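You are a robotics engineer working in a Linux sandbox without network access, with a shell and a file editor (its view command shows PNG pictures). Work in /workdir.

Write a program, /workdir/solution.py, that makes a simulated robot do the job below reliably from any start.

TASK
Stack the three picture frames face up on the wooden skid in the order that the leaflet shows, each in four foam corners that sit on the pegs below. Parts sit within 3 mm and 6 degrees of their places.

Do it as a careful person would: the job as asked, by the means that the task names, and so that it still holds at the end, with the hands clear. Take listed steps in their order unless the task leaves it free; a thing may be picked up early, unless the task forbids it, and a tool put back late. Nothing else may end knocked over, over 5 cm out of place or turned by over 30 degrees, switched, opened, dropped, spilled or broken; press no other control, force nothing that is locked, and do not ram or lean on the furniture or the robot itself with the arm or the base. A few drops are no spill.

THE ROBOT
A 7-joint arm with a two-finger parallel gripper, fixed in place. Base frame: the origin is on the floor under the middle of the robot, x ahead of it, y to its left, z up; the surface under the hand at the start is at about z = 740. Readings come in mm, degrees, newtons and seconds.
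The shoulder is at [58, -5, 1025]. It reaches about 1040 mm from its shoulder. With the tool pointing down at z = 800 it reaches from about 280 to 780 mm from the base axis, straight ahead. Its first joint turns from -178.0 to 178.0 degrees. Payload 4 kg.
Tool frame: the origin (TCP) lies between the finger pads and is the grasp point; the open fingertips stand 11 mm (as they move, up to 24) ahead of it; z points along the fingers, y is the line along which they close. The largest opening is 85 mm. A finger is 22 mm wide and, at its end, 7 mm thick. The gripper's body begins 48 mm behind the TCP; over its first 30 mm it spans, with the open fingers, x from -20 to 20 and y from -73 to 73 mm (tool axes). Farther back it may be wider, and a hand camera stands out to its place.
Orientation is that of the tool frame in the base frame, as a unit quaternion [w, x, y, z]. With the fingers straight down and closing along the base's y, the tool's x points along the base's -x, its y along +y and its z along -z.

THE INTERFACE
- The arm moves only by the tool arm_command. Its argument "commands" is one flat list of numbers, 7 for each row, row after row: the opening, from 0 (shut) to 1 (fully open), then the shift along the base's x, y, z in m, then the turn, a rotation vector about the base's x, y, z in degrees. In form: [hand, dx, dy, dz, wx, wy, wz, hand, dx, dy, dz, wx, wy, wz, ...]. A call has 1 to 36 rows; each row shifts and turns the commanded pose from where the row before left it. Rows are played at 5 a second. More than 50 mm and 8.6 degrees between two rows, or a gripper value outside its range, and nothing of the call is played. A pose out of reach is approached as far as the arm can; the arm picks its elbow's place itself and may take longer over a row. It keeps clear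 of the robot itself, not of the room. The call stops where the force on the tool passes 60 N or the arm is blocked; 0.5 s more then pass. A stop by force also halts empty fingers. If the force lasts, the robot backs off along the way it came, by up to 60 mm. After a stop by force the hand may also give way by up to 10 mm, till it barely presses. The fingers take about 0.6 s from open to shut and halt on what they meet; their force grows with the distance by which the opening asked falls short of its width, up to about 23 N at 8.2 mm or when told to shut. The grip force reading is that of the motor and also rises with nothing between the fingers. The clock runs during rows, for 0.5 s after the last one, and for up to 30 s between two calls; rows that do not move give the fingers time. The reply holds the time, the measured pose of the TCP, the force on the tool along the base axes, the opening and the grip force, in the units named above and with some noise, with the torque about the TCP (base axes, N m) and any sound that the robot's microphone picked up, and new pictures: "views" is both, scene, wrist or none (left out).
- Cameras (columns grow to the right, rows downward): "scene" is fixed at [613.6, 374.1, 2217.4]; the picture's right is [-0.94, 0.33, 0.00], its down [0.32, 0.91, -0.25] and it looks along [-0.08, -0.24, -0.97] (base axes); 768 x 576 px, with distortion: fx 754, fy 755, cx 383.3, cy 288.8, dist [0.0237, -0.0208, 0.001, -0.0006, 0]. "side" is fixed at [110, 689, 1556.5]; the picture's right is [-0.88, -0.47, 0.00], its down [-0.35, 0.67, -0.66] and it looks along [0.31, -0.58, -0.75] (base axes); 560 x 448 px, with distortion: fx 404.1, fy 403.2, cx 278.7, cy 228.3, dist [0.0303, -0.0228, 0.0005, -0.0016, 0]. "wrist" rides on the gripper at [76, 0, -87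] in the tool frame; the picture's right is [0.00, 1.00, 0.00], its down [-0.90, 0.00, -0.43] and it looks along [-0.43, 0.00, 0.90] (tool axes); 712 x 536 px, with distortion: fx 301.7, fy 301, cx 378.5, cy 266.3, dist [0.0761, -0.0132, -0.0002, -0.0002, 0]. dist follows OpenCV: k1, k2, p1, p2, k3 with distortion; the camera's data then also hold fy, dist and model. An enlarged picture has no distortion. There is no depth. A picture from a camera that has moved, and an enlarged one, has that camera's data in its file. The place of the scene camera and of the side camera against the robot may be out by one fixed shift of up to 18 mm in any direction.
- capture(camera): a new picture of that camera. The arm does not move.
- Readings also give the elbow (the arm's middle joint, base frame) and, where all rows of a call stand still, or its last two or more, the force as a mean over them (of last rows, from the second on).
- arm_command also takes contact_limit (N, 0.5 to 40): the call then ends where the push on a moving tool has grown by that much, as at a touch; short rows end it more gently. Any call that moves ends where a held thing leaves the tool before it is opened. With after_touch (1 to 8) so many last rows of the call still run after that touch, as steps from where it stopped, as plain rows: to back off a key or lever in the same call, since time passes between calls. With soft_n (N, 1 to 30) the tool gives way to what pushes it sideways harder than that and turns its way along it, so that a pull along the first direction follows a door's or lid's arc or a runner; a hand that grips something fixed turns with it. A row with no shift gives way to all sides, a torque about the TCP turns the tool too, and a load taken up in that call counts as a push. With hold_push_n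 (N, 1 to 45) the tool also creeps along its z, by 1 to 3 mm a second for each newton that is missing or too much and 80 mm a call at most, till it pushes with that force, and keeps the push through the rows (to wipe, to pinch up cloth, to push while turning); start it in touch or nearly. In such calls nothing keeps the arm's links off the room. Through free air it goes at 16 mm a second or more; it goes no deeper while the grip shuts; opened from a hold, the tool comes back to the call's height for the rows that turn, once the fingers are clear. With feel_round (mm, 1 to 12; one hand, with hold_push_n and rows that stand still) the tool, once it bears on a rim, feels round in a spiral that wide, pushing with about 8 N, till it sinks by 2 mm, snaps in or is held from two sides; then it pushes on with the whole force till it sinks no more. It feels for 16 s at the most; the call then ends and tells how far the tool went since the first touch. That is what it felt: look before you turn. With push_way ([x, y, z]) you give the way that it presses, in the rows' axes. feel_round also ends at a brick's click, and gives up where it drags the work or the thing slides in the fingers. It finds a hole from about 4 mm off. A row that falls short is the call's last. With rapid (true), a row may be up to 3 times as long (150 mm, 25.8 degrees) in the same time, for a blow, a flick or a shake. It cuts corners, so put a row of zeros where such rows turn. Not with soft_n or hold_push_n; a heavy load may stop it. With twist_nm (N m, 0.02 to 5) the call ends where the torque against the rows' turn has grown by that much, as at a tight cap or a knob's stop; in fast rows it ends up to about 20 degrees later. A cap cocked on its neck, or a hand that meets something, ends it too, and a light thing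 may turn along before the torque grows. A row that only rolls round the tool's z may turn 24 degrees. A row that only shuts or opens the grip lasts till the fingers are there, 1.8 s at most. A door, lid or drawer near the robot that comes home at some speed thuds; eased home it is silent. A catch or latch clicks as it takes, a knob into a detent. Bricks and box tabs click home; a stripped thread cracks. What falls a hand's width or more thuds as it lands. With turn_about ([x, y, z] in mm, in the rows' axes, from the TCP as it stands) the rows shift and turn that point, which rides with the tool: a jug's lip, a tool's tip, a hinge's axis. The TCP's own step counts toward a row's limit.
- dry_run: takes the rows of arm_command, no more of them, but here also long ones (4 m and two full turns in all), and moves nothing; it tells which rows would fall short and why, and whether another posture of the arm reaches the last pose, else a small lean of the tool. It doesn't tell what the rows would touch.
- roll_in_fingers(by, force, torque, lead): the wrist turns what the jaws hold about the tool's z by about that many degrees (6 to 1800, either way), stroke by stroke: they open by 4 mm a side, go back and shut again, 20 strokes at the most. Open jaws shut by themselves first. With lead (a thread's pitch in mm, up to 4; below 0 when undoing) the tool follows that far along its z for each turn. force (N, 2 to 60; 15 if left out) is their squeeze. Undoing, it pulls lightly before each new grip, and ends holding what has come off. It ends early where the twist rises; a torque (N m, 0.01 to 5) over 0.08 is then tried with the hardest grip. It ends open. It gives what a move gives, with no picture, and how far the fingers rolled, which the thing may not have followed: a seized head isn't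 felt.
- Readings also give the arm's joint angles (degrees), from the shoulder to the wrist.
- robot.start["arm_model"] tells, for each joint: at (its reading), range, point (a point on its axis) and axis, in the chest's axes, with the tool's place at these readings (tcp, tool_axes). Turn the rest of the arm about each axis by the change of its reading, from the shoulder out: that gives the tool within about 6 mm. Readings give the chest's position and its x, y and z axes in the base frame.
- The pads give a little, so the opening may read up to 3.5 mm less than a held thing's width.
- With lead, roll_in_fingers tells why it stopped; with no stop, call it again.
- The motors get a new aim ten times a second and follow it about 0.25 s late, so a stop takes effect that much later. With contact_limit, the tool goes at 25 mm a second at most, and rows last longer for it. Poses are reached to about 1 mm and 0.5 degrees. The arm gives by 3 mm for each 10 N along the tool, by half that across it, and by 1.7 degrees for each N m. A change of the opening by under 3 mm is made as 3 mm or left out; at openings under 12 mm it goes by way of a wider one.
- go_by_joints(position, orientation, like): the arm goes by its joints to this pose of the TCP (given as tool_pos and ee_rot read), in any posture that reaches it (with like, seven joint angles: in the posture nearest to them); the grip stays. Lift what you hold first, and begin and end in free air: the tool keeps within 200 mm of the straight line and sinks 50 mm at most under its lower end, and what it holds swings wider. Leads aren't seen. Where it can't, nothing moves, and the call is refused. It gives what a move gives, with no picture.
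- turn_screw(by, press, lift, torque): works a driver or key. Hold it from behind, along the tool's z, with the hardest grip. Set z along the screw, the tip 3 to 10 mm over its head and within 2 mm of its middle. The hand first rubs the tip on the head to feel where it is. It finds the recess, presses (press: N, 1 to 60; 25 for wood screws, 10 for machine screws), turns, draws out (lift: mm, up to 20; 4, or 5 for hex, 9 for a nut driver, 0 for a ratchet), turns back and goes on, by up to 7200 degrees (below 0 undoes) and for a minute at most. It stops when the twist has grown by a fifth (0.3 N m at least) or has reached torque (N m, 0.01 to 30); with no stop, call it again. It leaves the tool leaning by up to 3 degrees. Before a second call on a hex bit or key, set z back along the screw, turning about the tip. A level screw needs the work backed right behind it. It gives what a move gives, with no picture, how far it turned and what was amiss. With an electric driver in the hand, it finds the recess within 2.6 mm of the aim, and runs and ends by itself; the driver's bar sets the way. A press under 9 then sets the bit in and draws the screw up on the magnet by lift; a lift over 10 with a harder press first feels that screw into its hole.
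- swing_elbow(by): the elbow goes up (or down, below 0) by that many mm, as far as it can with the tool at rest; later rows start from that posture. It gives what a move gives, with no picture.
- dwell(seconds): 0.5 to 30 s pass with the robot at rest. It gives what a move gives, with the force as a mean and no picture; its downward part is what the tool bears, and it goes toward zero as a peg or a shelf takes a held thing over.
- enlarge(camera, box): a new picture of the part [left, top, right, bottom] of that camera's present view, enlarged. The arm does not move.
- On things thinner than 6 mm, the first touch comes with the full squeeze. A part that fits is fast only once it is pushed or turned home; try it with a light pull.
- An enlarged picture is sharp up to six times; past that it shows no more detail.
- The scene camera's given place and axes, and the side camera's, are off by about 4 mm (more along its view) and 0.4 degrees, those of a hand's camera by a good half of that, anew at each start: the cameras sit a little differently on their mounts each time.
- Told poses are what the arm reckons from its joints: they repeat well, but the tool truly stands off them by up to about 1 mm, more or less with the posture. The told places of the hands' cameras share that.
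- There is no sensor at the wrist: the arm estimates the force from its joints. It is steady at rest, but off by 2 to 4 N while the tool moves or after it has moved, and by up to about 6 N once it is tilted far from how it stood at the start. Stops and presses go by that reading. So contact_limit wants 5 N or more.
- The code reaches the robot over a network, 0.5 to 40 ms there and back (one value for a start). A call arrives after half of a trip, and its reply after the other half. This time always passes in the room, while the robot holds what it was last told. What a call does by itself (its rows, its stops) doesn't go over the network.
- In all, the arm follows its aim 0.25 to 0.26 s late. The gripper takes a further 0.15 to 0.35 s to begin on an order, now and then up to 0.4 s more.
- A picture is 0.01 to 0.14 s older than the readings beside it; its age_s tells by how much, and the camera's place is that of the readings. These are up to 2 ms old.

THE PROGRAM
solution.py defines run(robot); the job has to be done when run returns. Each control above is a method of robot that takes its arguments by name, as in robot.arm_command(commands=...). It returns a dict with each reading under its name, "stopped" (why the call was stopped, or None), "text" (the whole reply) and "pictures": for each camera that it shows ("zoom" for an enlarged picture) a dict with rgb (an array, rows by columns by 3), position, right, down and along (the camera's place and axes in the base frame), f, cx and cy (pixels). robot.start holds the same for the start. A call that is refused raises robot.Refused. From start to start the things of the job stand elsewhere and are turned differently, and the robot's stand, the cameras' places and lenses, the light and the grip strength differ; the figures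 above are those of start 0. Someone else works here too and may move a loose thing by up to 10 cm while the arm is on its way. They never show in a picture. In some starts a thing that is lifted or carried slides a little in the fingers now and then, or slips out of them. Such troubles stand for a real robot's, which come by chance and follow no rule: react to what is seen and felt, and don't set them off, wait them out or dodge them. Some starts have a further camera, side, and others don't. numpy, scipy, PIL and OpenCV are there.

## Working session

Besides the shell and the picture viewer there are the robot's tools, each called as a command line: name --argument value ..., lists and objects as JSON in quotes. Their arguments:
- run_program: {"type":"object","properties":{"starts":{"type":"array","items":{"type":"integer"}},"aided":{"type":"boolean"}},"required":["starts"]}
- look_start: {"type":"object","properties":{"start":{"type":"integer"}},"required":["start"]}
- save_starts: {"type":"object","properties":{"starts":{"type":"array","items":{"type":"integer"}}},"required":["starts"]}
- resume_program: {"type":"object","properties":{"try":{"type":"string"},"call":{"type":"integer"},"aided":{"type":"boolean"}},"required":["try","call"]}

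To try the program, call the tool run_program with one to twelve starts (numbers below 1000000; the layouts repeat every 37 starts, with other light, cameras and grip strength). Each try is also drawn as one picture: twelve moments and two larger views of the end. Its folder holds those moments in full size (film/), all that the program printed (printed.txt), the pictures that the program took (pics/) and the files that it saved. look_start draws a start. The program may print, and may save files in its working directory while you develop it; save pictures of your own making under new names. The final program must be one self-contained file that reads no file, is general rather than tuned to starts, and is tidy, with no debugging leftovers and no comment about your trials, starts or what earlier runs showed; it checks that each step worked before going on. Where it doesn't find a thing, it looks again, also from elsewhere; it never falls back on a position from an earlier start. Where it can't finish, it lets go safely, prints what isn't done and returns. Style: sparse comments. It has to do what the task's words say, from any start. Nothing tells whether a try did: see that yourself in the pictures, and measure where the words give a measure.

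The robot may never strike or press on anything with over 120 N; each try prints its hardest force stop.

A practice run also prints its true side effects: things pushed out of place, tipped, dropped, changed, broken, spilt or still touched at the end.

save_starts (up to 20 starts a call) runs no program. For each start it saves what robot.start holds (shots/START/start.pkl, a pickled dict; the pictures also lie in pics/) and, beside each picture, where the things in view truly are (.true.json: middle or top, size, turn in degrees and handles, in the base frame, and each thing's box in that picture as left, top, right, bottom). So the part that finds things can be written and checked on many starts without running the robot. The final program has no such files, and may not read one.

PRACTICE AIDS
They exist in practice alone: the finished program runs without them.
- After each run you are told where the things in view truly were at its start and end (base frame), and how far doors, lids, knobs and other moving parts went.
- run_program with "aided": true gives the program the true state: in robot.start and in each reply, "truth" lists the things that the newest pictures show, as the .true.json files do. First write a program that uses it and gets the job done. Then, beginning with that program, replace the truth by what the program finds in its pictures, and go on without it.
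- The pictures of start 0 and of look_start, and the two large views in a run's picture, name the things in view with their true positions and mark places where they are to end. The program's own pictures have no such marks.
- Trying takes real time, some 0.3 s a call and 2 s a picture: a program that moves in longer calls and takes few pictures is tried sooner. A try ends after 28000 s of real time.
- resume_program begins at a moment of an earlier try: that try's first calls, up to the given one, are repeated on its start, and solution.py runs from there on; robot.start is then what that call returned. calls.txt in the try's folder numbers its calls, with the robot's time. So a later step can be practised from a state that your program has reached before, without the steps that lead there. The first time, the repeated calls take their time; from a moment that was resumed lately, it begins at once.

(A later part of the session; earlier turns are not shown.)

run_program --starts '[31,68,105,30,33,36]'

```text
start 31: the program ran to its end; ended at 1021 s after 509 calls; force stops 0; side effects: none; picture: runs/025_start31/film.png
truly, at the start (base frame, mm): wooden skid middle [454.0, 396.0, 757.0], turned -44.0 degrees; foam stacking corner middle [455.0, 177.0, 765.0], turned 135.0 degrees; foam stacking corner middle [541.0, 113.0, 765.0], turned -8.0 degrees; foam stacking corner middle [535.0, 515.0, 759.0], turned -160.0 degrees; foam stacking corner middle [777.0, 315.0, 764.0], turned 115.0 degrees; black picture frame middle [216.0, 469.0, 754.0], turned -130.0 degrees; foam stacking corner middle [287.0, 368.0, 759.0], turned 173.0 degrees; foam stacking corner middle [612.0, 191.0, 765.0], turned -43.0 degrees; foam stacking corner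 middle [668.0, 247.0, 765.0], turned -46.0 degrees; foam stacking corner middle [721.0, 59.0, 759.0], turned -53.0 degrees; red picture frame middle [318.0, 745.0, 754.0], turned -130.0 degrees; foam stacking corner middle [534.0, 252.0, 765.0], turned -144.0 degrees; foam stacking corner middle [668.0, 134.0, 765.0], turned 45.0 degrees; foam stacking corner middle [810.0, 131.0, 759.0], turned -85.0 degrees; foam stacking corner middle [966.0, 301.0, 759.0], turned 149.0 degrees; gold picture frame middle [106.0, 655.0, 754.0], turned 56.0 degrees
truly, at the end (base frame, mm): wooden skid middle [455.0, 396.0, 757.0], turned -44.0 degrees; foam stacking corner middle [470.0, 309.0, 786.0], turned 46.0 degrees; foam stacking corner middle [366.0, 409.0, 817.0], turned -45.0 degrees; foam stacking corner middle [542.0, 383.0, 786.0], turned 135.0 degrees; foam stacking corner middle [470.0, 309.0, 817.0], turned 46.0 degrees; black picture frame middle [454.0, 397.0, 789.0], turned -44.0 degrees; foam stacking corner middle [366.0, 409.0, 786.0], turned -44.0 degrees; foam stacking corner middle [543.0, 383.0, 817.0], turned 135.0 degrees; foam stacking corner middle [440.0, 484.0, 817.0], turned -134.0 degrees; foam stacking corner middle [440.0, 485.0, 848.0], turned -134.0 degrees; red picture frame middle [454.0, 396.0, 820.0], turned -44.0 degrees; foam stacking corner middle [439.0, 484.0, 786.0], turned -134.0 degrees; foam stacking corner middle [543.0, 382.0, 848.0], turned 136.0 degrees; foam stacking corner middle [366.0, 409.0, 848.0], turned -44.0 degrees; foam stacking corner middle [470.0, 308.0, 848.0], turned 46.0 degrees; gold picture frame middle [454.0, 396.0, 851.0], turned 136.0 degrees
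Setback: the corner slipped out of the fingers.
Setback: the black frame slipped out of the fingers.
Setback: the grip on the corner failed.
Done: the three frames are stacked.
calls 509 clock 1018.5 cpu 301 real 1721

start 68: the program ran to its end; ended at 982 s after 475 calls; force stops 0; side effects: none; picture: runs/025_start68/film.png
truly, at the start (base frame, mm): wooden skid middle [454.0, 396.0, 757.0], turned -44.0 degrees; foam stacking corner middle [455.0, 177.0, 765.0], turned 135.0 degrees; foam stacking corner middle [541.0, 113.0, 765.0], turned -8.0 degrees; foam stacking corner middle [535.0, 515.0, 759.0], turned -160.0 degrees; foam stacking corner middle [777.0, 315.0, 764.0], turned 115.0 degrees; black picture frame middle [216.0, 469.0, 754.0], turned -130.0 degrees; foam stacking corner middle [287.0, 368.0, 759.0], turned 173.0 degrees; foam stacking corner middle [612.0, 191.0, 765.0], turned -43.0 degrees; foam stacking corner middle [668.0, 247.0, 765.0], turned -46.0 degrees; foam stacking corner middle [721.0, 59.0, 759.0], turned -53.0 degrees; red picture frame middle [318.0, 745.0, 754.0], turned -130.0 degrees; foam stacking corner middle [534.0, 252.0, 765.0], turned -144.0 degrees; foam stacking corner middle [668.0, 134.0, 765.0], turned 45.0 degrees; foam stacking corner middle [810.0, 131.0, 759.0], turned -85.0 degrees; foam stacking corner middle [966.0, 301.0, 759.0], turned 149.0 degrees; gold picture frame middle [106.0, 655.0, 754.0], turned 56.0 degrees
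truly, at the end (base frame, mm): wooden skid middle [454.0, 397.0, 757.0], turned -44.0 degrees; foam stacking corner middle [470.0, 309.0, 786.0], turned 46.0 degrees; foam stacking corner middle [367.0, 411.0, 817.0], turned -44.0 degrees; foam stacking corner middle [543.0, 384.0, 786.0], turned 136.0 degrees; foam stacking corner middle [470.0, 309.0, 817.0], turned 46.0 degrees; black picture frame middle [454.0, 397.0, 789.0], turned 135.0 degrees; foam stacking corner middle [367.0, 410.0, 786.0], turned -44.0 degrees; foam stacking corner middle [542.0, 383.0, 817.0], turned 136.0 degrees; foam stacking corner middle [440.0, 485.0, 817.0], turned -134.0 degrees; foam stacking corner middle [440.0, 485.0, 848.0], turned -134.0 degrees; red picture frame middle [455.0, 398.0, 820.0], turned -45.0 degrees; foam stacking corner middle [439.0, 484.0, 786.0], turned -134.0 degrees; foam stacking corner middle [542.0, 384.0, 848.0], turned 136.0 degrees; foam stacking corner middle [367.0, 410.0, 848.0], turned -44.0 degrees; foam stacking corner middle [470.0, 309.0, 848.0], turned 45.0 degrees; gold picture frame middle [455.0, 397.0, 851.0], turned 135.0 degrees
Setback: the black frame slipped out of the fingers.
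Done: the three frames are stacked.
calls 475 clock 981.5 cpu 339 real 1728

start 105: the program ran to its end; ended at 929 s after 446 calls; force stops 0; side effects: none; picture: runs/025_start105/film.png
truly, at the start (base frame, mm): wooden skid middle [454.0, 396.0, 757.0], turned -44.0 degrees; foam stacking corner middle [455.0, 177.0, 765.0], turned 135.0 degrees; foam stacking corner middle [541.0, 113.0, 765.0], turned -8.0 degrees; foam stacking corner middle [535.0, 515.0, 759.0], turned -160.0 degrees; foam stacking corner middle [777.0, 315.0, 764.0], turned 115.0 degrees; black picture frame middle [216.0, 469.0, 754.0], turned -130.0 degrees; foam stacking corner middle [287.0, 368.0, 759.0], turned 173.0 degrees; foam stacking corner middle [612.0, 191.0, 765.0], turned -43.0 degrees; foam stacking corner middle [668.0, 247.0, 765.0], turned -46.0 degrees; foam stacking corner middle [721.0, 59.0, 759.0], turned -53.0 degrees; red picture frame middle [318.0, 745.0, 754.0], turned -130.0 degrees; foam stacking corner middle [534.0, 252.0, 765.0], turned -144.0 degrees; foam stacking corner middle [668.0, 134.0, 765.0], turned 45.0 degrees; foam stacking corner middle [810.0, 131.0, 759.0], turned -85.0 degrees; foam stacking corner middle [966.0, 301.0, 759.0], turned 149.0 degrees; gold picture frame middle [106.0, 655.0, 754.0], turned 56.0 degrees
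truly, at the end (base frame, mm): wooden skid middle [454.0, 396.0, 757.0], turned -44.0 degrees; foam stacking corner middle [470.0, 309.0, 786.0], turned 46.0 degrees; foam stacking corner middle [367.0, 410.0, 817.0], turned -44.0 degrees; foam stacking corner middle [542.0, 383.0, 786.0], turned 136.0 degrees; foam stacking corner middle [470.0, 308.0, 817.0], turned 46.0 degrees; black picture frame middle [455.0, 396.0, 789.0], turned -45.0 degrees; foam stacking corner middle [367.0, 410.0, 786.0], turned -44.0 degrees; foam stacking corner middle [542.0, 383.0, 817.0], turned 136.0 degrees; foam stacking corner middle [439.0, 484.0, 817.0], turned -135.0 degrees; foam stacking corner middle [440.0, 484.0, 848.0], turned -134.0 degrees; red picture frame middle [454.0, 396.0, 820.0], turned -44.0 degrees; foam stacking corner middle [439.0, 484.0, 786.0], turned -134.0 degrees; foam stacking corner middle [542.0, 383.0, 848.0], turned 136.0 degrees; foam stacking corner middle [367.0, 410.0, 848.0], turned -45.0 degrees; foam stacking corner middle [470.0, 308.0, 848.0], turned 46.0 degrees; gold picture frame middle [454.0, 396.0, 851.0], turned 135.0 degrees
Done: the three frames are stacked.
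calls 446 clock 925.0 cpu 336 real 1632

start 30: the program ran to its end; ended at 1139 s after 519 calls; force stops 0; side effects: none; picture: runs/025_start30/film.png
truly, at the start (base frame, mm): wooden skid middle [563.0, 265.0, 757.0], turned -90.0 degrees; foam stacking corner middle [496.0, -185.0, 759.0], turned -178.0 degrees; foam stacking corner middle [437.0, 78.0, 765.0], turned -21.0 degrees; foam stacking corner middle [716.0, -212.0, 759.0], turned -82.0 degrees; foam stacking corner middle [429.0, -77.0, 765.0], turned 129.0 degrees; black picture frame middle [642.0, 487.0, 754.0], turned 168.0 degrees; foam stacking corner middle [413.0, 284.0, 759.0], turned -59.0 degrees; foam stacking corner middle [523.0, 5.0, 765.0], turned -88.0 degrees; foam stacking corner middle [603.0, 5.0, 765.0], turned -91.0 degrees; foam stacking corner middle [713.0, 182.0, 759.0], turned 81.0 degrees; red picture frame middle [693.0, 642.0, 754.0], turned 178.0 degrees; foam stacking corner middle [601.0, -182.0, 759.0], turned -42.0 degrees; foam stacking corner middle [416.0, 192.0, 759.0], turned -158.0 degrees; foam stacking corner middle [837.0, -63.0, 759.0], turned -121.0 degrees; foam stacking corner middle [683.0, -17.0, 765.0], turned -52.0 degrees; gold picture frame middle [458.0, 555.0, 754.0], turned -179.0 degrees
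truly, at the end (base frame, mm): wooden skid middle [563.0, 265.0, 757.0], turned -90.0 degrees; foam stacking corner middle [511.0, 338.0, 848.0], turned -90.0 degrees; foam stacking corner middle [511.0, 193.0, 786.0], turned 0.0 degrees; foam stacking corner middle [511.0, 193.0, 848.0], turned 0.0 degrees; foam stacking corner middle [510.0, 193.0, 817.0], turned 0.0 degrees; black picture frame middle [564.0, 266.0, 789.0], turned -90.0 degrees; foam stacking corner middle [615.0, 194.0, 786.0], turned 90.0 degrees; foam stacking corner middle [615.0, 194.0, 817.0], turned 90.0 degrees; foam stacking corner middle [614.0, 338.0, 817.0], turned 180.0 degrees; foam stacking corner middle [511.0, 337.0, 786.0], turned -90.0 degrees; red picture frame middle [563.0, 266.0, 820.0], turned -89.0 degrees; foam stacking corner middle [614.0, 338.0, 848.0], turned -180.0 degrees; foam stacking corner middle [615.0, 337.0, 786.0], turned 180.0 degrees; foam stacking corner middle [615.0, 195.0, 848.0], turned 90.0 degrees; foam stacking corner middle [511.0, 338.0, 817.0], turned -90.0 degrees; gold picture frame middle [563.0, 266.0, 851.0], turned -90.0 degrees
Setback: the corner slipped out of the fingers.
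Setback: the red frame slipped out of the fingers.
Done: the three frames are stacked.
calls 519 clock 1138.4 cpu 443 real 1901

start 33: the program ran to its end; ended at 809 s after 442 calls; force stops 0; side effects: none; picture: runs/025_start33/film.png
truly, at the start (base frame, mm): wooden skid middle [513.0, 15.0, 757.0], turned -90.0 degrees; foam stacking corner middle [556.0, -389.0, 762.0], turned -171.0 degrees; foam stacking corner middle [481.0, -447.0, 759.0], turned -68.0 degrees; foam stacking corner middle [415.0, -294.0, 765.0], turned -10.0 degrees; foam stacking corner middle [485.0, -133.0, 765.0], turned -16.0 degrees; black picture frame middle [426.0, 300.0, 754.0], turned -171.0 degrees; foam stacking corner middle [379.0, -33.0, 759.0], turned 167.0 degrees; foam stacking corner middle [474.0, -211.0, 765.0], turned 175.0 degrees; foam stacking corner middle [549.0, -279.0, 765.0], turned -135.0 degrees; foam stacking corner middle [794.0, -293.0, 759.0], turned 159.0 degrees; red picture frame middle [674.0, 355.0, 754.0], turned -80.0 degrees; foam stacking corner middle [624.0, -183.0, 765.0], turned -95.0 degrees; foam stacking corner middle [347.0, -113.0, 763.0], turned -24.0 degrees; foam stacking corner middle [394.0, -437.0, 759.0], turned -138.0 degrees; foam stacking corner middle [663.0, 16.0, 759.0], turned 3.0 degrees; gold picture frame middle [398.0, 466.0, 753.0], turned -15.0 degrees
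truly, at the end (base frame, mm): wooden skid middle [513.0, 15.0, 757.0], turned -90.0 degrees; foam stacking corner middle [564.0, -58.0, 848.0], turned 90.0 degrees; foam stacking corner middle [461.0, 87.0, 848.0], turned -91.0 degrees; foam stacking corner middle [460.0, -58.0, 817.0], turned 0.0 degrees; foam stacking corner middle [461.0, 87.0, 786.0], turned -90.0 degrees; black picture frame middle [513.0, 15.0, 789.0], turned -91.0 degrees; foam stacking corner middle [564.0, -57.0, 786.0], turned 90.0 degrees; foam stacking corner middle [565.0, 87.0, 817.0], turned -180.0 degrees; foam stacking corner middle [461.0, 87.0, 817.0], turned -91.0 degrees; foam stacking corner middle [565.0, 88.0, 848.0], turned 180.0 degrees; red picture frame middle [513.0, 14.0, 820.0], turned -91.0 degrees; foam stacking corner middle [564.0, -58.0, 817.0], turned 90.0 degrees; foam stacking corner middle [461.0, -57.0, 786.0], turned 0.0 degrees; foam stacking corner middle [460.0, -58.0, 848.0], turned 0.0 degrees; foam stacking corner middle [565.0, 86.0, 786.0], turned -180.0 degrees; gold picture frame middle [513.0, 14.0, 851.0], turned -91.0 degrees
Setback: the corner is not where it was.
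Setback: the corner slipped out of the fingers.
Done: the three frames are stacked.
calls 442 clock 806.5 cpu 190 real 1403

start 36: the program ran to its end; ended at 649 s after 380 calls; force stops 0; side effects: none; picture: runs/025_start36/film.png
truly, at the start (base frame, mm): wooden skid middle [386.0, 357.0, 757.0], turned -49.0 degrees; foam stacking corner middle [287.0, 244.0, 759.0], turned -116.0 degrees; foam stacking corner middle [653.0, 233.0, 765.0], turned -164.0 degrees; foam stacking corner middle [567.0, 284.0, 765.0], turned -90.0 degrees; foam stacking corner middle [737.0, -37.0, 759.0], turned 26.0 degrees; black picture frame middle [161.0, 425.0, 754.0], turned 31.0 degrees; foam stacking corner middle [331.0, 153.0, 759.0], turned -52.0 degrees; foam stacking corner middle [543.0, 126.0, 765.0], turned -43.0 degrees; foam stacking corner middle [600.0, 182.0, 765.0], turned -46.0 degrees; foam stacking corner middle [793.0, 54.0, 759.0], turned 165.0 degrees; red picture frame middle [272.0, 571.0, 754.0], turned 140.0 degrees; foam stacking corner middle [508.0, -23.0, 764.0], turned 85.0 degrees; foam stacking corner middle [438.0, 22.0, 759.0], turned -52.0 degrees; foam stacking corner middle [589.0, 59.0, 765.0], turned 30.0 degrees; foam stacking corner middle [846.0, 266.0, 759.0], turned 168.0 degrees; gold picture frame middle [128.0, 659.0, 754.0], turned 43.0 degrees
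truly, at the end (base frame, mm): wooden skid middle [386.0, 357.0, 757.0], turned -49.0 degrees; foam stacking corner middle [473.0, 337.0, 786.0], turned 131.0 degrees; foam stacking corner middle [377.0, 445.0, 817.0], turned -138.0 degrees; foam stacking corner middle [377.0, 445.0, 786.0], turned -139.0 degrees; foam stacking corner middle [395.0, 268.0, 848.0], turned 42.0 degrees; black picture frame middle [386.0, 357.0, 789.0], turned 132.0 degrees; foam stacking corner middle [299.0, 376.0, 786.0], turned -48.0 degrees; foam stacking corner middle [473.0, 336.0, 817.0], turned 131.0 degrees; foam stacking corner middle [395.0, 268.0, 786.0], turned 41.0 degrees; foam stacking corner middle [299.0, 376.0, 848.0], turned -49.0 degrees; red picture frame middle [387.0, 356.0, 820.0], turned 131.0 degrees; foam stacking corner middle [473.0, 336.0, 848.0], turned 131.0 degrees; foam stacking corner middle [299.0, 376.0, 817.0], turned -48.0 degrees; foam stacking corner middle [395.0, 268.0, 817.0], turned 42.0 degrees; foam stacking corner middle [378.0, 445.0, 848.0], turned -139.0 degrees; gold picture frame middle [386.0, 357.0, 851.0], turned 131.0 degrees
Done: the three frames are stacked.
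calls 380 clock 645.3 cpu 136 real 1178
```

```bash
cd /workdir && cat > steps.sh <<'E'
#!/bin/bash
grep -E "TROUBLE|PRINT|> take |> set_down|> survey|> read_leaflet|> calibrate|> add_to|> look_around|REFUSED" runs/$1/log.txt | sed -E 's/^\[ *([0-9]+) +([0-9.]+) +([0-9]+)\]/\1 \2 \3/; s/ +/ /g; s/> add_to_stack <([a-z]+).*/ADD \1/; s/> take <([a-z]+) (\[[^]]*\]) yaw (\S+) tilt (\S+)> \[(\[[^]]*\]) yaw \S+ tilt (\S+), (\S+), (\S+)\].* tilt (\S+)/take \1 \2 t\4 at\5 w\7 o\8 T\9/' | cut -c1-130
E
chmod +x steps.sh; ./steps.sh 025_start68; echo; ./steps.sh 025_start30
```

```text
2 3.4 1 > survey
51 182.5 149 > read_leaflet
55 196.1 150 > calibrate
66 215.0 154 take corner [535.6 516.5 741.2] t0.3 at[-14. 0. 28.3] w48.0 o64.0 T179.7
84 241.4 155 ADD corner
87 245.1 160 take corner [534.9 252.7 747.7] t0.5 at[ 0. -14. 28.3] w48.0 o64.0 T179.5
104 272.8 160 ADD corner
108 277.0 167 take corner [287.7 369.3 741.1] t0.5 at[-14. 0. 28.3] w48.0 o64.0 T179.5
130 314.3 168 ADD corner
133 318.3 172 take corner [454.6 178.1 747.5] t0.4 at[-14. 0. 28.3] w48.0 o64.0 T179.6
152 346.9 172 ADD corner
156 353.6 178 take black [216.2 471. 746.9] t0.2 at[ 0. 49. 27.2] w22.0 o42.0 T179.8
165 373.9 178 ! TROUBLE in line_up the black frame slipped out of the fingers
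165 373.9 178 ! TROUBLE in put the black frame slipped out of the fingers
165 373.9 178 PRINT Setback: the black frame slipped out of the fingers.
167 377.1 178 > look_around [435.9 348.4 863.8]
191 494.7 269 take black [484.5 393.8 802.5] t3.6 at[ 1.1 49. 27.2] w22.0 o42.0 T178.1
218 538.5 271 ADD black
222 544.9 277 take corner [612.8 192.1 747.6] t0.3 at[-14. 0. 28.3] w48.0 o64.0 T179.7
239 575.0 277 ADD corner
242 578.3 282 take corner [668. 249. 747.1] t0.5 at[-14. 0. 28.3] w48.0 o64.0 T179.5
259 607.0 283 ADD corner
263 614.8 287 take corner [541. 115. 747.5] t0.3 at[ 0. -14. 28.3] w48.0 o64.0 T179.7
281 641.8 287 ADD corner
289 653.2 292 take corner [775.1 314.1 747.7] t10.7 at[ 0. -9.6 27.3] w48.0 o64.0 T164.5
294 665.2 292 > set_down
303 680.5 299 take corner [579.1 226.7 747.1] t0.2 at[ 0. -14. 28.3] w48.0 o64.0 T179.8
321 709.0 300 ADD corner
325 718.8 304 take red [317.6 747. 746.9] t0.2 at[ -2.2 -49. 27. ] w22.0 o42.0 T169.9
342 752.1 305 ADD red
347 761.2 310 take corner [668.8 136.4 747.3] t0.1 at[-14. 0. 28.3] w48.0 o64.0 T179.9
364 788.1 311 ADD corner
367 792.2 314 take corner [720.7 60.8 740.9] t0.6 at[-14. 0. 28.3] w48.0 o64.0 T179.4
385 821.6 315 ADD corner
388 828.1 317 take corner [810.9 132.6 741.7] t0.2 at[ 0. -15.8 28.1] w48.0 o64.0 T170.1
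405 855.9 318 ADD corner
409 865.0 320 take corner [965.1 301.9 741.6] t0.1 at[ 0. 1.9 24.6] w48.0 o85.0 T129.9
414 876.2 320 > set_down
434 908.7 330 take corner [579.9 151. 746.9] t0.2 at[ 0. -14. 28.3] w48.0 o64.0 T179.8
451 938.6 334 ADD corner
455 948.1 337 take gold [106.4 656.9 746.9] t0.2 at[ 0. 49. 27.2] w22.0 o42.0 T179.8
472 979.6 338 ADD gold
475 981.5 339 PRINT Done: the three frames are stacked.
475 981.5 339 PRINT calls 475 clock 981.5 cpu 339 real 1728

2 14.2 1 > survey
124 450.1 335 > read_leaflet
128 461.0 336 > calibrate
138 476.3 340 take corner [413.6 283.7 741.7] t0.6 at[-14. 0. 28.3] w48.0 o64.0 T179.4
157 506.0 340 ADD corner
160 510.1 345 take corner [415.3 192. 741.3] t0.2 at[ 0. -14. 28.3] w48.0 o64.0 T179.8
178 535.9 345 ADD corner
181 538.8 349 take corner [712.8 182.3 741.6] t0.2 at[-14. 0. 28.3] w48.0 o64.0 T179.8
199 569.4 350 ADD corner
202 574.6 356 take corner [437.2 77.5 747.3] t0.5 at[ 0. -14. 28.3] w48.0 o64.0 T179.5
219 601.0 356 ADD corner
224 607.4 363 take black [642.2 486.5 746.8] t0.2 at[ 1.1 49. 27.2] w22.0 o42.0 T175.2
242 639.0 364 ADD black
246 644.6 368 take corner [522.4 5.6 746.8] t0.2 at[-14. 0. 28.3] w48.0 o64.0 T179.8
263 676.7 371 ADD corner
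266 681.3 375 take corner [603.5 5.5 747.6] t0.3 at[ 0. -14. 28.3] w48.0 o64.0 T179.7
284 711.0 376 ADD corner
288 719.8 380 take corner [683.5 -16.9 747.6] t0.5 at[-14. 0. 28.3] w48.0 o64.0 T179.5
294 733.8 380 ! TROUBLE in put the corner slipped out of the fingers
294 733.8 380 PRINT Setback: the corner slipped out of the fingers.
296 736.6 380 > look_around [541.7 23.7 840. ]
307 758.9 392 take corner [552.1 -0.7 747.5] t0.1 at[ 0. -14. 28.3] w48.0 o64.0 T179.9
324 788.7 395 ADD corner
327 794.7 399 take corner [429.2 -76.3 747.3] t0.3 at[ 0. -14. 28.3] w48.0 o64.0 T179.7
344 823.9 402 ADD corner
349 832.2 404 take red [693.3 639.9 746.4] t0.4 at[69. 7.3 28.9] w22.0 o42.0 T144.8
354 843.7 404 > set_down
364 864.1 410 take red [563.8 15.4 747.2] t0.1 at[ 0. 49. 27.2] w22.0 o42.0 T179.9
370 879.5 410 ! TROUBLE in put the red frame slipped out of the fingers
370 879.5 410 PRINT Setback: the red frame slipped out of the fingers.
372 882.9 410 > look_around [441. 26.6 851.7]
383 907.9 421 take red [417.3 71. 747.4] t0.1 at[ 0. -49. 27.2] w22.0 o42.0 T179.9
402 940.7 422 ADD red
406 946.5 424 take corner [836.4 -62.7 742.4] t0.2 at[ 16.5 -16.6 44.3] w15.0 o31.0 T159.9
427 981.8 425 ADD corner
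431 989.3 429 take corner [ 601.6 -182.3 741.3] t0.5 at[ 0. -14. 28.3] w48.0 o64.0 T179.5
454 1028.3 430 ADD corner
457 1034.7 433 take corner [ 496.8 -184.9 741.4] t0.2 at[-14. 0. 28.3] w48.0 o64.0 T179.8
476 1063.4 433 ADD corner
479 1070.5 436 take corner [ 717. -211.2 741.4] t0.2 at[ 0. -14. 28.3] w48.0 o64.0 T179.8
496 1096.3 437 ADD corner
500 1105.9 441 take gold [458.1 555.2 746.7] t0.3 at[ 0. -49. 27.2] w22.0 o42.0 T179.7
516 1136.3 442 ADD gold
519 1138.4 443 PRINT Done: the three frames are stacked.
519 1138.4 443 PRINT calls 519 clock 1138.4 cpu 443 real 1901
```

```bash
cd /workdir && ls && ls bak && wc -l src/* && cat build.sh && cp -r src bak/src_10
```

```text
bak
build.sh
col.py
data
dev.py
e1.py
e2.py
ed.py
ends.py
ends22.txt
ends23.txt
exp_grip.py
exp_head.py
exp_ik.py
exp_skew.py
hooks.py
inj_aim.py
inj_drop.py
ins.py
leaf.py
lg.sh
measure.py
measure2.py
mont.py
p1.py
p2.py
pick.py
pics
pm.py
runs
shots
solution.py
src
start0
steps.sh
swing.py
t1.py
t10.py
t11.py
t12.py
t13.py
t14.py
t15.py
t16.py
t17.py
t18.py
t19.py
t2.py
t20.py
t21.py
t22.py
t23.py
t24.py
t25.py
t26.py
t27.py
t28.py
t29.py
t3.py
t30.py
t31.py
t32.py
t33.py
t34.py
t35.py
t36.py
t37.py
t38.py
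t4.py
t5.py
t6.py
t7.py
t8.py
t9.py
tab.py
unused.py
v
why.py
solution_01.py
solution_final_09.py
src_01
src_02
src_03
src_04
src_05
src_06
src_07
src_08
src_09
  171 src/a_geom.py
  147 src/b_parts.py
  142 src/c_view.py
  253 src/d_find.py
  146 src/e_reach.py
  108 src/f_arm.py
  451 src/g_bench.py
  383 src/h_job.py
 1801 total
#!/bin/bash
cd /workdir
cat src/*.py > solution.py
[ "$1" = final ] || cat hooks.py >> solution.py
python3 -c "import ast;ast.parse(open('solution.py').read())" && wc -l solution.py
```

```bash
cd /workdir && cat src/g_bench.py
```

```text
# ---------------------------------------------------------------- the table and what is on it

class Thing:
    """While there is doubt about a thing, it counts as missing, but the hand still keeps clear of it."""

    def __init__(self, shape, T, name, doubt=0, seen_from=None):
        self.shape, self.T, self.name, self.doubt, self.seen_from = shape, T, name, doubt, seen_from
        self.tried_grips = []

    @property
    def centre(self):
        return apply(self.T, self.shape.middle)

    @property
    def bounds(self):
        return apply(self.T, self.shape.vertices)

    @property
    def posed(self):
        return self.shape, self.T


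def bearing(point):
    return heading(point[:2] - SHOULDER[:2])


def at_bearing(azimuth, radius, height):
    return SHOULDER * [1, 1, 0] + rot("z", azimuth) @ [radius, 0, height]


def within_reach(point):
    return 170 < norm((point - SHOULDER)[:2]) < 1000


def padded(points, by):
    return (points[:, None] + box((-by, by), (-by, by), [0])).reshape(-1, 3)


def eyes_over(point, height, offsets):
    """Camera places over a point, shifted outward and to the left as seen from the robot."""
    return [[*point[:2], height] + rot("z", bearing(point)) @ [*offset, 0] for offset in offsets]


def in_line(eye, point, heights):
    """Where the line of sight to a point reaches these heights."""
    return eye + np.outer(np.subtract(heights, eye[2]), (point - eye) / (point - eye)[2])


def agree(shape, A, B):
    return np.abs(shape.distance(apply(inverse(A) @ B, shape.points))).max() < 9


def gap_between(shape, A, B):
    return norm(apply(A, shape.vertices) - apply(B, shape.vertices)).max()


def sits_at(shape, T, seat):
    return norm((T - seat)[:2, 3]) < 2.5 and gap_between(shape, T, seat) < 4.5


class Bench:
    """Knows where the things are and moves the hand among them."""

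    def __init__(self, arm):
        self.arm = arm
        self.loose, self.placed, self.ground = [], [], []
        self.stack = self.leaflet = None
        self.held = self.in_hand = self.grasp = None
        self.searches = self.presses = 0

    def obstacles(self, *without):
        things = [thing for thing in (*self.loose, self.stack, self.leaflet) if thing and thing not in without]
        return [thing.posed for thing in things] + [(COLUMN, pose(p=SHOULDER))]

    def doubtful(self):
        return [thing for thing in self.loose if thing.doubt]

    def screens(self, *without):
        """What may hide a thing from the camera."""
        held = [(self.held.shape, self.arm.tool @ self.in_hand)] if self.held else []
        return self.obstacles(*without, *self.doubtful()) + held

    def named(self, name):
        return [thing for thing in self.loose if thing.name == name]

    def missing(self):
        things = (*self.loose, *self.placed, self.stack, self.held)
        known = [thing.name for thing in things if thing and not thing.doubt]
        return collections.Counter(["skid", *PARTS]) - collections.Counter(known)

    def set_placed(self, parts):
        """The parts' poses are in the skid's frame. Pictures of the stack are matched with its top parts."""
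        self.placed = parts
        self.stack.shape = Shape()
        self.stack.shape.add_shape(SKID, pose(), True)
        for part in parts:
            self.stack.shape.add_shape(*part.posed, part.T[2, 3] >= parts[-1].T[2, 3] - CORNER_HEIGHT)

    def stacked(self, *without):
        return [(part.shape, self.stack.T @ part.T) for part in self.placed if part not in without]

    def add_to_stack(self, part, slot):
        self.loose.remove(part)
        self.set_placed([*self.placed, Thing(part.shape, slot, part.name)])

    def loosen(self, parts):
        """These placed parts and all that are above them count as loose again."""
        lowest = min(part.T[2, 3] for part in parts)
        freed = [part for part in self.placed if part in parts or part.T[2, 3] > lowest]
        self.loose += [Thing(part.shape, self.stack.T @ part.T, part.name, part.doubt) for part in freed]
        self.set_placed([part for part in self.placed if part not in freed])

    def off_ground(self, points):
        """How far points lie outside the area over which the things stood at first."""
        hull = ConvexHull(self.ground).equations
        return (points[..., :2] @ hull[:, :2].T + hull[:, 2]).max(axis=-1)

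    def is_on_stack(self, thing):
        x, y, z = apply(inverse(self.stack.T) @ thing.T, thing.shape.points).T
        return bool(np.any((np.abs(x) < 98) & (np.abs(y) < 78) & (z > 0)))

    def room(self, tool, points, obstacles):
        if joints_for(tool) is None:
            return -np.inf
        return min(clearance(apply(tool, points), obstacles), clearance(forearm_points(tool), obstacles) - 50)

    def load_points(self):
        points = hand_shape(round(self.arm.opening)).points
        return np.vstack([points, apply(self.in_hand, self.held.shape.points[::3])]) if self.held else points

    def route(self, goal):
        points, obstacles = self.load_points(), self.obstacles()
        ends = [(tool, clearance(apply(tool, points), obstacles) - 1.5) for tool in (self.arm.tool, goal)]
        lowest = min(TABLE + 55, *(apply(tool, points)[:, 2].min() - 3 for tool, _ in ends))

        def is_safe(tool):
            margin = min(15, *(room + 0.1 * max(0, norm((tool - end)[:2, 3]) - 30) for end, room in ends))
            return apply(tool, points)[:, 2].min() >= lowest and self.room(tool, points, obstacles) >= margin

        for path in routes(self.arm.tool, goal):
            if all(joints_for(tool) is not None for tool in path[1:]) and all(map(is_safe, path[1:])):
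                return path
        raise NoWay("there is no clear way")

    def move(self, path, **options):
        stopped = self.arm.follow(path, **options)
        self.check_hold()
        return stopped

    def check_hold(self):
        if self.held and not self.arm.is_gripping():
            part, self.held = self.held, None
            raise Trouble(f"the {title(part.name)} slipped out of the fingers")

    def rise(self, by):
        self.move([from_polar(raised(to_polar(self.arm.tool), self.arm.tool[2, 3] + by))])

    def travel(self, goal):
        for _ in range(3):
            if self.move(self.route(goal)):
                raise Trouble("the arm was stopped on its way")
            self.mind_elbow(not self.arm.is_at(goal))
            if self.arm.is_at(goal):
                return
        raise NoWay("the arm did not arrive")

    def mind_elbow(self, stuck):
        """Brings an elbow that has drifted aside back up; the hand dips meanwhile."""
        drift = abs(self.arm.joints[2])
        if stuck or drift > 22:
            dip = min(8 + 0.012 * drift ** 2, 65)
            spare = min(self.room(self.arm.tool, self.load_points(), self.obstacles()),
                        apply(self.arm.tool, self.load_points())[:, 2].min() - TABLE - BOARD)
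            if spare < dip and (stuck or drift > 45):
                self.rise(dip)
            elif spare < dip:
                return
            self.arm.go_by_joints(self.arm.tool)
            self.check_hold()

    def look_from(self, target, eyes, rolls=(90, -90, 45, -45, 0, 130, -130)):
        """Goes to the first viewpoint that can be reached."""
        for eye, roll in itertools.product(eyes, rolls):
            tool = self.arm.viewpoint(target, eye, bearing(eye) + roll)
            if self.room(tool, self.load_points(), self.obstacles()) > 15:
                with contextlib.suppress(NoWay):
                    self.travel(tool)
                    return True
        return False


class Lookout(Bench):
    """Finds and measures the things with the hand's camera."""

    def is_gone(self, view, thing):
        others = self.screens(thing, *self.loose) if thing is self.stack else self.screens(thing)
        return (unit(view.eye - thing.centre)[2] > 0.55
                and view.sees(padded(thing.centre[None], 0.5 * thing.shape.radius), others).all()
                and search(view, thing.shape, [thing.T], 10, 2.0, 1)[0][0] < 0.22)

    def scan(self, thorough=False):
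        """Brings the list of things up to date from where the camera is."""
        view = self.arm.look()
        self.loose = [thing for thing in self.loose if not self.is_gone(view, thing)]
        span = min(view.eye[2] - TABLE, 420)
        if not self.stack:
            self.find_skid(view, span)
        elif self.is_gone(view, self.stack):
            self.measure_stack(view)
        for thing in self.doubtful():
            if view.sees(padded(thing.centre[None], 0.4 * thing.shape.radius), self.screens(self.stack)).all():
                self.locate(thing)
        self.find_frames(view, span)
        spots = [spot for spot in pale_spots(view, view.eye, 1.3 * span, TABLE + 23)
                 if self.is_unexplained(view, spot) and not self.find_corner(view, spot)]
        if thorough:
            self.find_tumbled(view, spots)

    def admit(self, view, fit, doubt):
        """Lists a part if its colour and its place agree; it takes over from doubtful ones there."""
        shape = fit.shape
        name = name_by_colour(view, shape, fit.T, self.screens())
        if not name or fit.share < 0.25 or apply(fit.T, shape.vertices)[:, 2].min() < TABLE - 12:
            return False
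        former = [thing for thing in self.named(name)
                  if shape is FRAME or thing.doubt and collides(shape, fit.T, [thing.posed])]
        if not (shape is CORNER or former or name in self.missing()) or collides(shape, fit.T, self.screens(*former)):
            return False
        if any(agree(shape, thing.T, fit.T) and not np.array_equal(thing.seen_from, self.arm.tool) for thing in former):
            doubt = 0
        self.loose = [thing for thing in self.loose if thing not in former]
        self.loose.append(Thing(shape, fit.T, name, doubt, self.arm.tool))
        return True

    def wide_search(self, view, shape, height, span, least):
        guesses = turned(pose(p=[*view.eye[:2], height]), range(0, 180, 3))
        for score, T in search(view, shape, guesses, span, 3.0, 4):
            if score > least and within_reach(T[:3, 3]):
                yield refine(view, shape, T, (8, 4, 2), (10, 10, 3, 2, 2, 5))

    def find_skid(self, view, span):
        for rough in self.wide_search(view, SKID, TABLE + SKID_HEIGHT, span, 0.5):
            close = self.arm.zoom(padded(apply(rough.T, SKID.vertices), 10))
            fit = refine(close, SKID, rough.T, (8, 4, 2, 1.5), (10, 10, 4, 1, 1, 5))
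            if fit.support > 0.55 and fit.share > 0.6:
                self.stack = Thing(SKID, fit.T, "skid")
                return

    def measure_stack(self, view):
        """Finds the stack at or near its last place; returns whether it did."""
        shape, options = self.stack.shape, dict(slack=(8, 8, 1, 0.2, 0.2, 4), others=self.screens(self.stack))
        fit = refine(view, shape, levelled(self.stack.T), (5, 2.5, 1.5), **options)
        if fit.support < 0.55:
            found = search(view, shape, turned(levelled(self.stack.T), range(-90, 90, 3)), 130, 3.0, 4)
            fit = max([fit] + [refine(view, shape, T, (8, 4, 2, 1.5), **options) for _, T in found],
                      key=lambda fit: fit.share * (fit.support - 0.25))
        if fit.support < 0.37 or fit.share < 0.08:
            return False
        self.stack.T = fit.T
        return True

    def find_frames(self, view, span):
        for fit in self.wide_search(view, FRAME, TABLE + BOARD, span, 0.62):
            if fit.support > 0.35 and all(thing.doubt or norm((fit.T - thing.T)[:2, 3]) > 15 for thing in self.loose):
                self.admit(view, fit, 0)

    def is_unexplained(self, view, spot):
        backdrops = [thing.posed for thing in (self.stack, self.leaflet) if thing]
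        return (within_reach(spot) and view.sees(spot[None], self.screens())[0]
                and view.sees(in_line(view.eye, spot, [TABLE + BOARD]), backdrops)[0]
                and all(thing.doubt or norm((thing.centre - spot)[:2]) > 32 for thing in self.named("corner"))
                and foam_share(view, padded(spot[None], 5)) > 0.4)

    def find_corner(self, view, spot):
        guesses = turned(pose(p=[*spot[:2], TABLE + BOARD / 2]), range(0, 360, 10))
        score, T = search(view, CORNER, guesses, 26, 2.0, 1)[0]
        if score < 0.36:
            return False
        close = self.arm.zoom(padded(apply(T, CORNER.vertices), 15))
        fit = fits_near(close, CORNER, turned(T, range(0, 360, 10)), 10, 1.5, self.screens())[0]
        return fit.support > 0.6 and self.admit(close, fit, int(fit.support < 0.67 or fit.share < 0.45))

    def find_tumbled(self, view, spots):
        """Searches for missing parts that lie any way up, on the stack or on the table."""
        table = np.array([TABLE + BOARD / 2])
        if self.stack and view.sees(padded(self.stack.centre[None], 50)).any():
            levels = np.arange(self.stack.T[2, 3], self.stack.bounds[:, 2].max(), CORNER_HEIGHT)
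            parts = self.stacked() + [thing.posed for thing in self.named("corner") if not thing.doubt]
            for patch in foam_patches(view, self.stack.T, parts)[:2]:
                self.inspect(CORNER, patch, levels, 22, least=0.5)
            self.inspect(FRAME, self.stack.centre, levels, 110)
        for spot in [spot for spot in spots if not len(self.ground) or self.off_ground(spot) < 90][:3]:
            self.inspect(CORNER, spot, table, 26)
        self.inspect(FRAME, view.eye + view.camera[:3, 2], table, 150)

    def inspect(self, shape, point, levels, span, least=0.58):
        """Looks closely for a missing part on one of the levels, where the line of sight to a point meets it."""
        if set(self.missing()) & set(["corner"] if shape is CORNER else COLOURS):
            middles = in_line((self.arm.tool @ self.arm.mount)[:3, 3], point, levels + 20)
            view = self.arm.zoom(padded(middles, span + shape.radius))
            for fit in tumbled_fits(view, shape, middles - 20 * UP, span, self.screens()):
                if is_convincing(fit, least) and self.admit(view, fit, 1):
                    return

    def locate(self, thing):
        """Measures a loose part anew. Doubt ends when two views agree, and a part that stays in doubt is struck off."""
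        view = self.arm.zoom(padded(thing.bounds, 15))
        shape, others = thing.shape, self.screens(thing)
        turns = range(0, 360, 10) if shape is CORNER else range(-15, 16, 3)
        fit = fits_near(view, shape, turned(thing.T, turns, shape.middle), 16, 2.0, others)[0]
        if thing.doubt or fit.support < 0.62:
            place = np.array([*thing.centre[:2], thing.bounds[:, 2].min()])
            fit = max(fit, tumbled_fits(view, shape, [place], 16, others)[0], key=merit)
        found = is_convincing(fit, 0.55) and name_by_colour(view, shape, fit.T, others) == thing.name
        thing.doubt = 0 if found and (not thing.doubt or agree(shape, thing.T, fit.T)) else thing.doubt + 1
        if found:
            thing.T, thing.seen_from = fit.T, self.arm.tool
        if thing.doubt > 3:
            self.loose.remove(thing)

    def survey(self):
        """Sweeps over the table, again and from other places, till nothing is missing."""
        for sweep, (radius, height, rolls) in enumerate(((480, 1150, (90, 60)), (600, 1150, (-90, -60)),
                                                         (380, 1150, (60, 90)), (680, 1130, (0, 30)))):
            bearings = list(np.arange(-120, 121, 24) + 8 * sweep)
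            while self.missing():
                here = bearing(self.arm.tool[:3, 3])
                things = [thing for thing in (*self.loose, self.stack) if thing and not thing.doubt]
                known = [bearing(point) for point in [*self.ground, *(thing.centre for thing in things)]] or [-90, 90]
                beyond = 30 + 6 * sweep
                ahead = [a for a in bearings if min(known) - beyond <= a <= max(known) + beyond]
                if not ahead:
                    break
                azimuth = min(ahead, key=lambda a: abs(a - here) + abs(a - np.median(known)) / 2)
                bearings.remove(azimuth)
                eye = at_bearing(azimuth, radius, height)
                if self.look_from(at_bearing(azimuth, radius + 40 * sweep, TABLE), [eye], rolls):
                    self.scan(thorough=sweep > 0)

    def look_around(self, place):
        """Searches for what is missing or in doubt, first round a place and the stack and then everywhere."""
        offsets = [(0, 0), (-110, 0), (0, 130), (90, 0), (0, -130)]
        for turn in range(6):
            if not self.missing():
                return
            spots = [*(thing.centre for thing in self.doubtful()[::-1]), np.r_[place[:2], TABLE], self.stack.centre]
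            spot = spots[turn % len(spots)]
            eyes = eyes_over(spot, 1110, [offsets[self.searches % len(offsets)], (-160, 0), (-260, 0)])
            rolls = (-1) ** self.searches * np.array([90, 45, -90, -45, 0])
            self.searches += 1
            if self.look_from(spot, eyes, rolls):
                self.scan(thorough=True)
        self.survey()

    def stack_views(self):
        """Goes from one viewpoint over the stack to the next and measures the stack, even if it has been moved."""
        for offset in ((0, 0), (-40, 90), (-40, -90), (-90, 0)):
            centre = self.stack.centre
            eyes = eyes_over(centre, centre[2] + 330, [offset])
            if self.look_from(centre, eyes) and self.measure_stack(self.arm.look()):
                yield

    def find_stack(self):
        for _ in self.stack_views():
            return
        raise DeadEnd("the skid cannot be found")

    def fit_placed(self, view, part):
        return refine(view, part.shape, self.stack.T @ part.T, (4, 2, 1.5), (3, 3, 1.5, 2, 2, 4),
                      self.screens(self.stack) + self.stacked(part))

    def check_stack(self):
        """Whether the placed parts are still in their places; it takes several views to rule one out."""
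        suspects, against = self.placed, collections.Counter()
        for _ in self.stack_views():
            view = self.arm.zoom(padded(self.stack.bounds, 10))
            for part in suspects:
                seat = self.stack.T @ part.T
                fit = self.fit_placed(view, part)
                if fit.share > 0.3:
                    against[part] += 1 if fit.support < 0.4 or gap_between(part.shape, fit.T, seat) > 4.5 else -9
            suspects = [part for part in suspects if against[part] > 0]
            if not suspects:
                return True
        if not against:
            raise DeadEnd("the skid cannot be found")
        astray = [part for part in suspects if against[part] > 1]
        for part in astray:
            part.doubt = 1
        if astray:
            self.loosen(astray)
        return not astray

    def calibrate(self):
        """Finds how the camera really sits on the hand, and corrects what it has measured so far."""
        views, tools = [], []
        centre = self.stack.T[:3, 3]
        for roll in (90, 0, -90):
            if self.look_from(centre, eyes_over(centre, centre[2] + 330, ((0, 0), (-60, 0), (-120, 0))), [roll]):
                views.append(self.arm.zoom(padded(self.stack.bounds, 15)))
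                tools.append(self.arm.tool)
        if len(views) > 1:
            mount, skid, support = fit_mount(views, tools, self.arm.mount, self.stack.T)
            if support > 0.55:
                for thing in (*self.loose, self.leaflet):
                    thing.T = thing.seen_from @ mount @ inverse(thing.seen_from @ self.arm.mount) @ thing.T
                self.arm.mount, self.stack.T = mount, skid
                return True
        return False

    def read_leaflet(self):
        """The frames' colours from the bottom up."""
        behind = bearing(self.stack.T[:3, 3])
        for turn, height in itertools.product((0, 20, -20, 45, -45), (1210, 1270)):
            azimuth = behind + turn
            target = self.leaflet.centre if self.leaflet else at_bearing(azimuth, 760, TABLE + 130)
            if not self.look_from(target, [at_bearing(azimuth, radius, height) for radius in (370, 420)]):
                continue
            view = self.arm.look()
            facing = pose(rot("z", azimuth), at_bearing(azimuth, 700, TABLE))
            guesses = turned(facing, sorted(np.arange(-50, 51, 2.5), key=abs))
            T = search(view, LEAFLET, guesses, 240, 6.0, 1)[0][1]
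            fit = refine(view, LEAFLET, T, (16, 8, 4, 2), (20, 20, 3, 0.5, 1, 5), axes=T[:3, :3])
            if fit.support < 0.6 or fit.share < 0.6:
                continue
            self.leaflet = Thing(LEAFLET, fit.T, "leaflet", seen_from=self.arm.tool)
            patches = [step_patch(fit.T, *step) for step in LEAFLET_STEPS]
            close = self.arm.zoom(np.vstack(patches))
            order = [ink_colour(close, patch) for patch in patches]
            if set(order) == set(COLOURS):
                return order
        raise Trouble("the leaflet could not be read")

    def measure_held(self, view):
        """Updates the held part's pose in the hand; returns how far it had slid, or None if it is unclear."""
        shape, tool = self.held.shape, self.arm.tool
        before = tool @ self.in_hand
        options = dict(slack=(6, 2, 6, 4, 8, 4), axes=tool[:3, :3], soft=self.grasp.soft)
        fit = refine(view, shape, before, (4, 2, 1), **options)
        if fit.support < 0.62:
            grip = pose(p=(0, 0, finger_reach(self.grasp.width) - 11))
            guesses = [tool @ grip @ pose(rot("y", angle), (x, 0, z)) @ inverse(grip) @ self.in_hand
                       for angle in (0, -12, 12, -25, 25) for x in (0, -7, 7) for z in (0, 7)]
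            guesses.append(tool @ inverse(self.grasp.tool))
            fit = max((refine(view, shape, T, (5, 3, 1), **options) for T in guesses), key=lambda fit: fit.support)
        if fit.support < 0.45:
            return None
        self.in_hand = inverse(tool) @ fit.T
        return gap_between(shape, fit.T, before)
```

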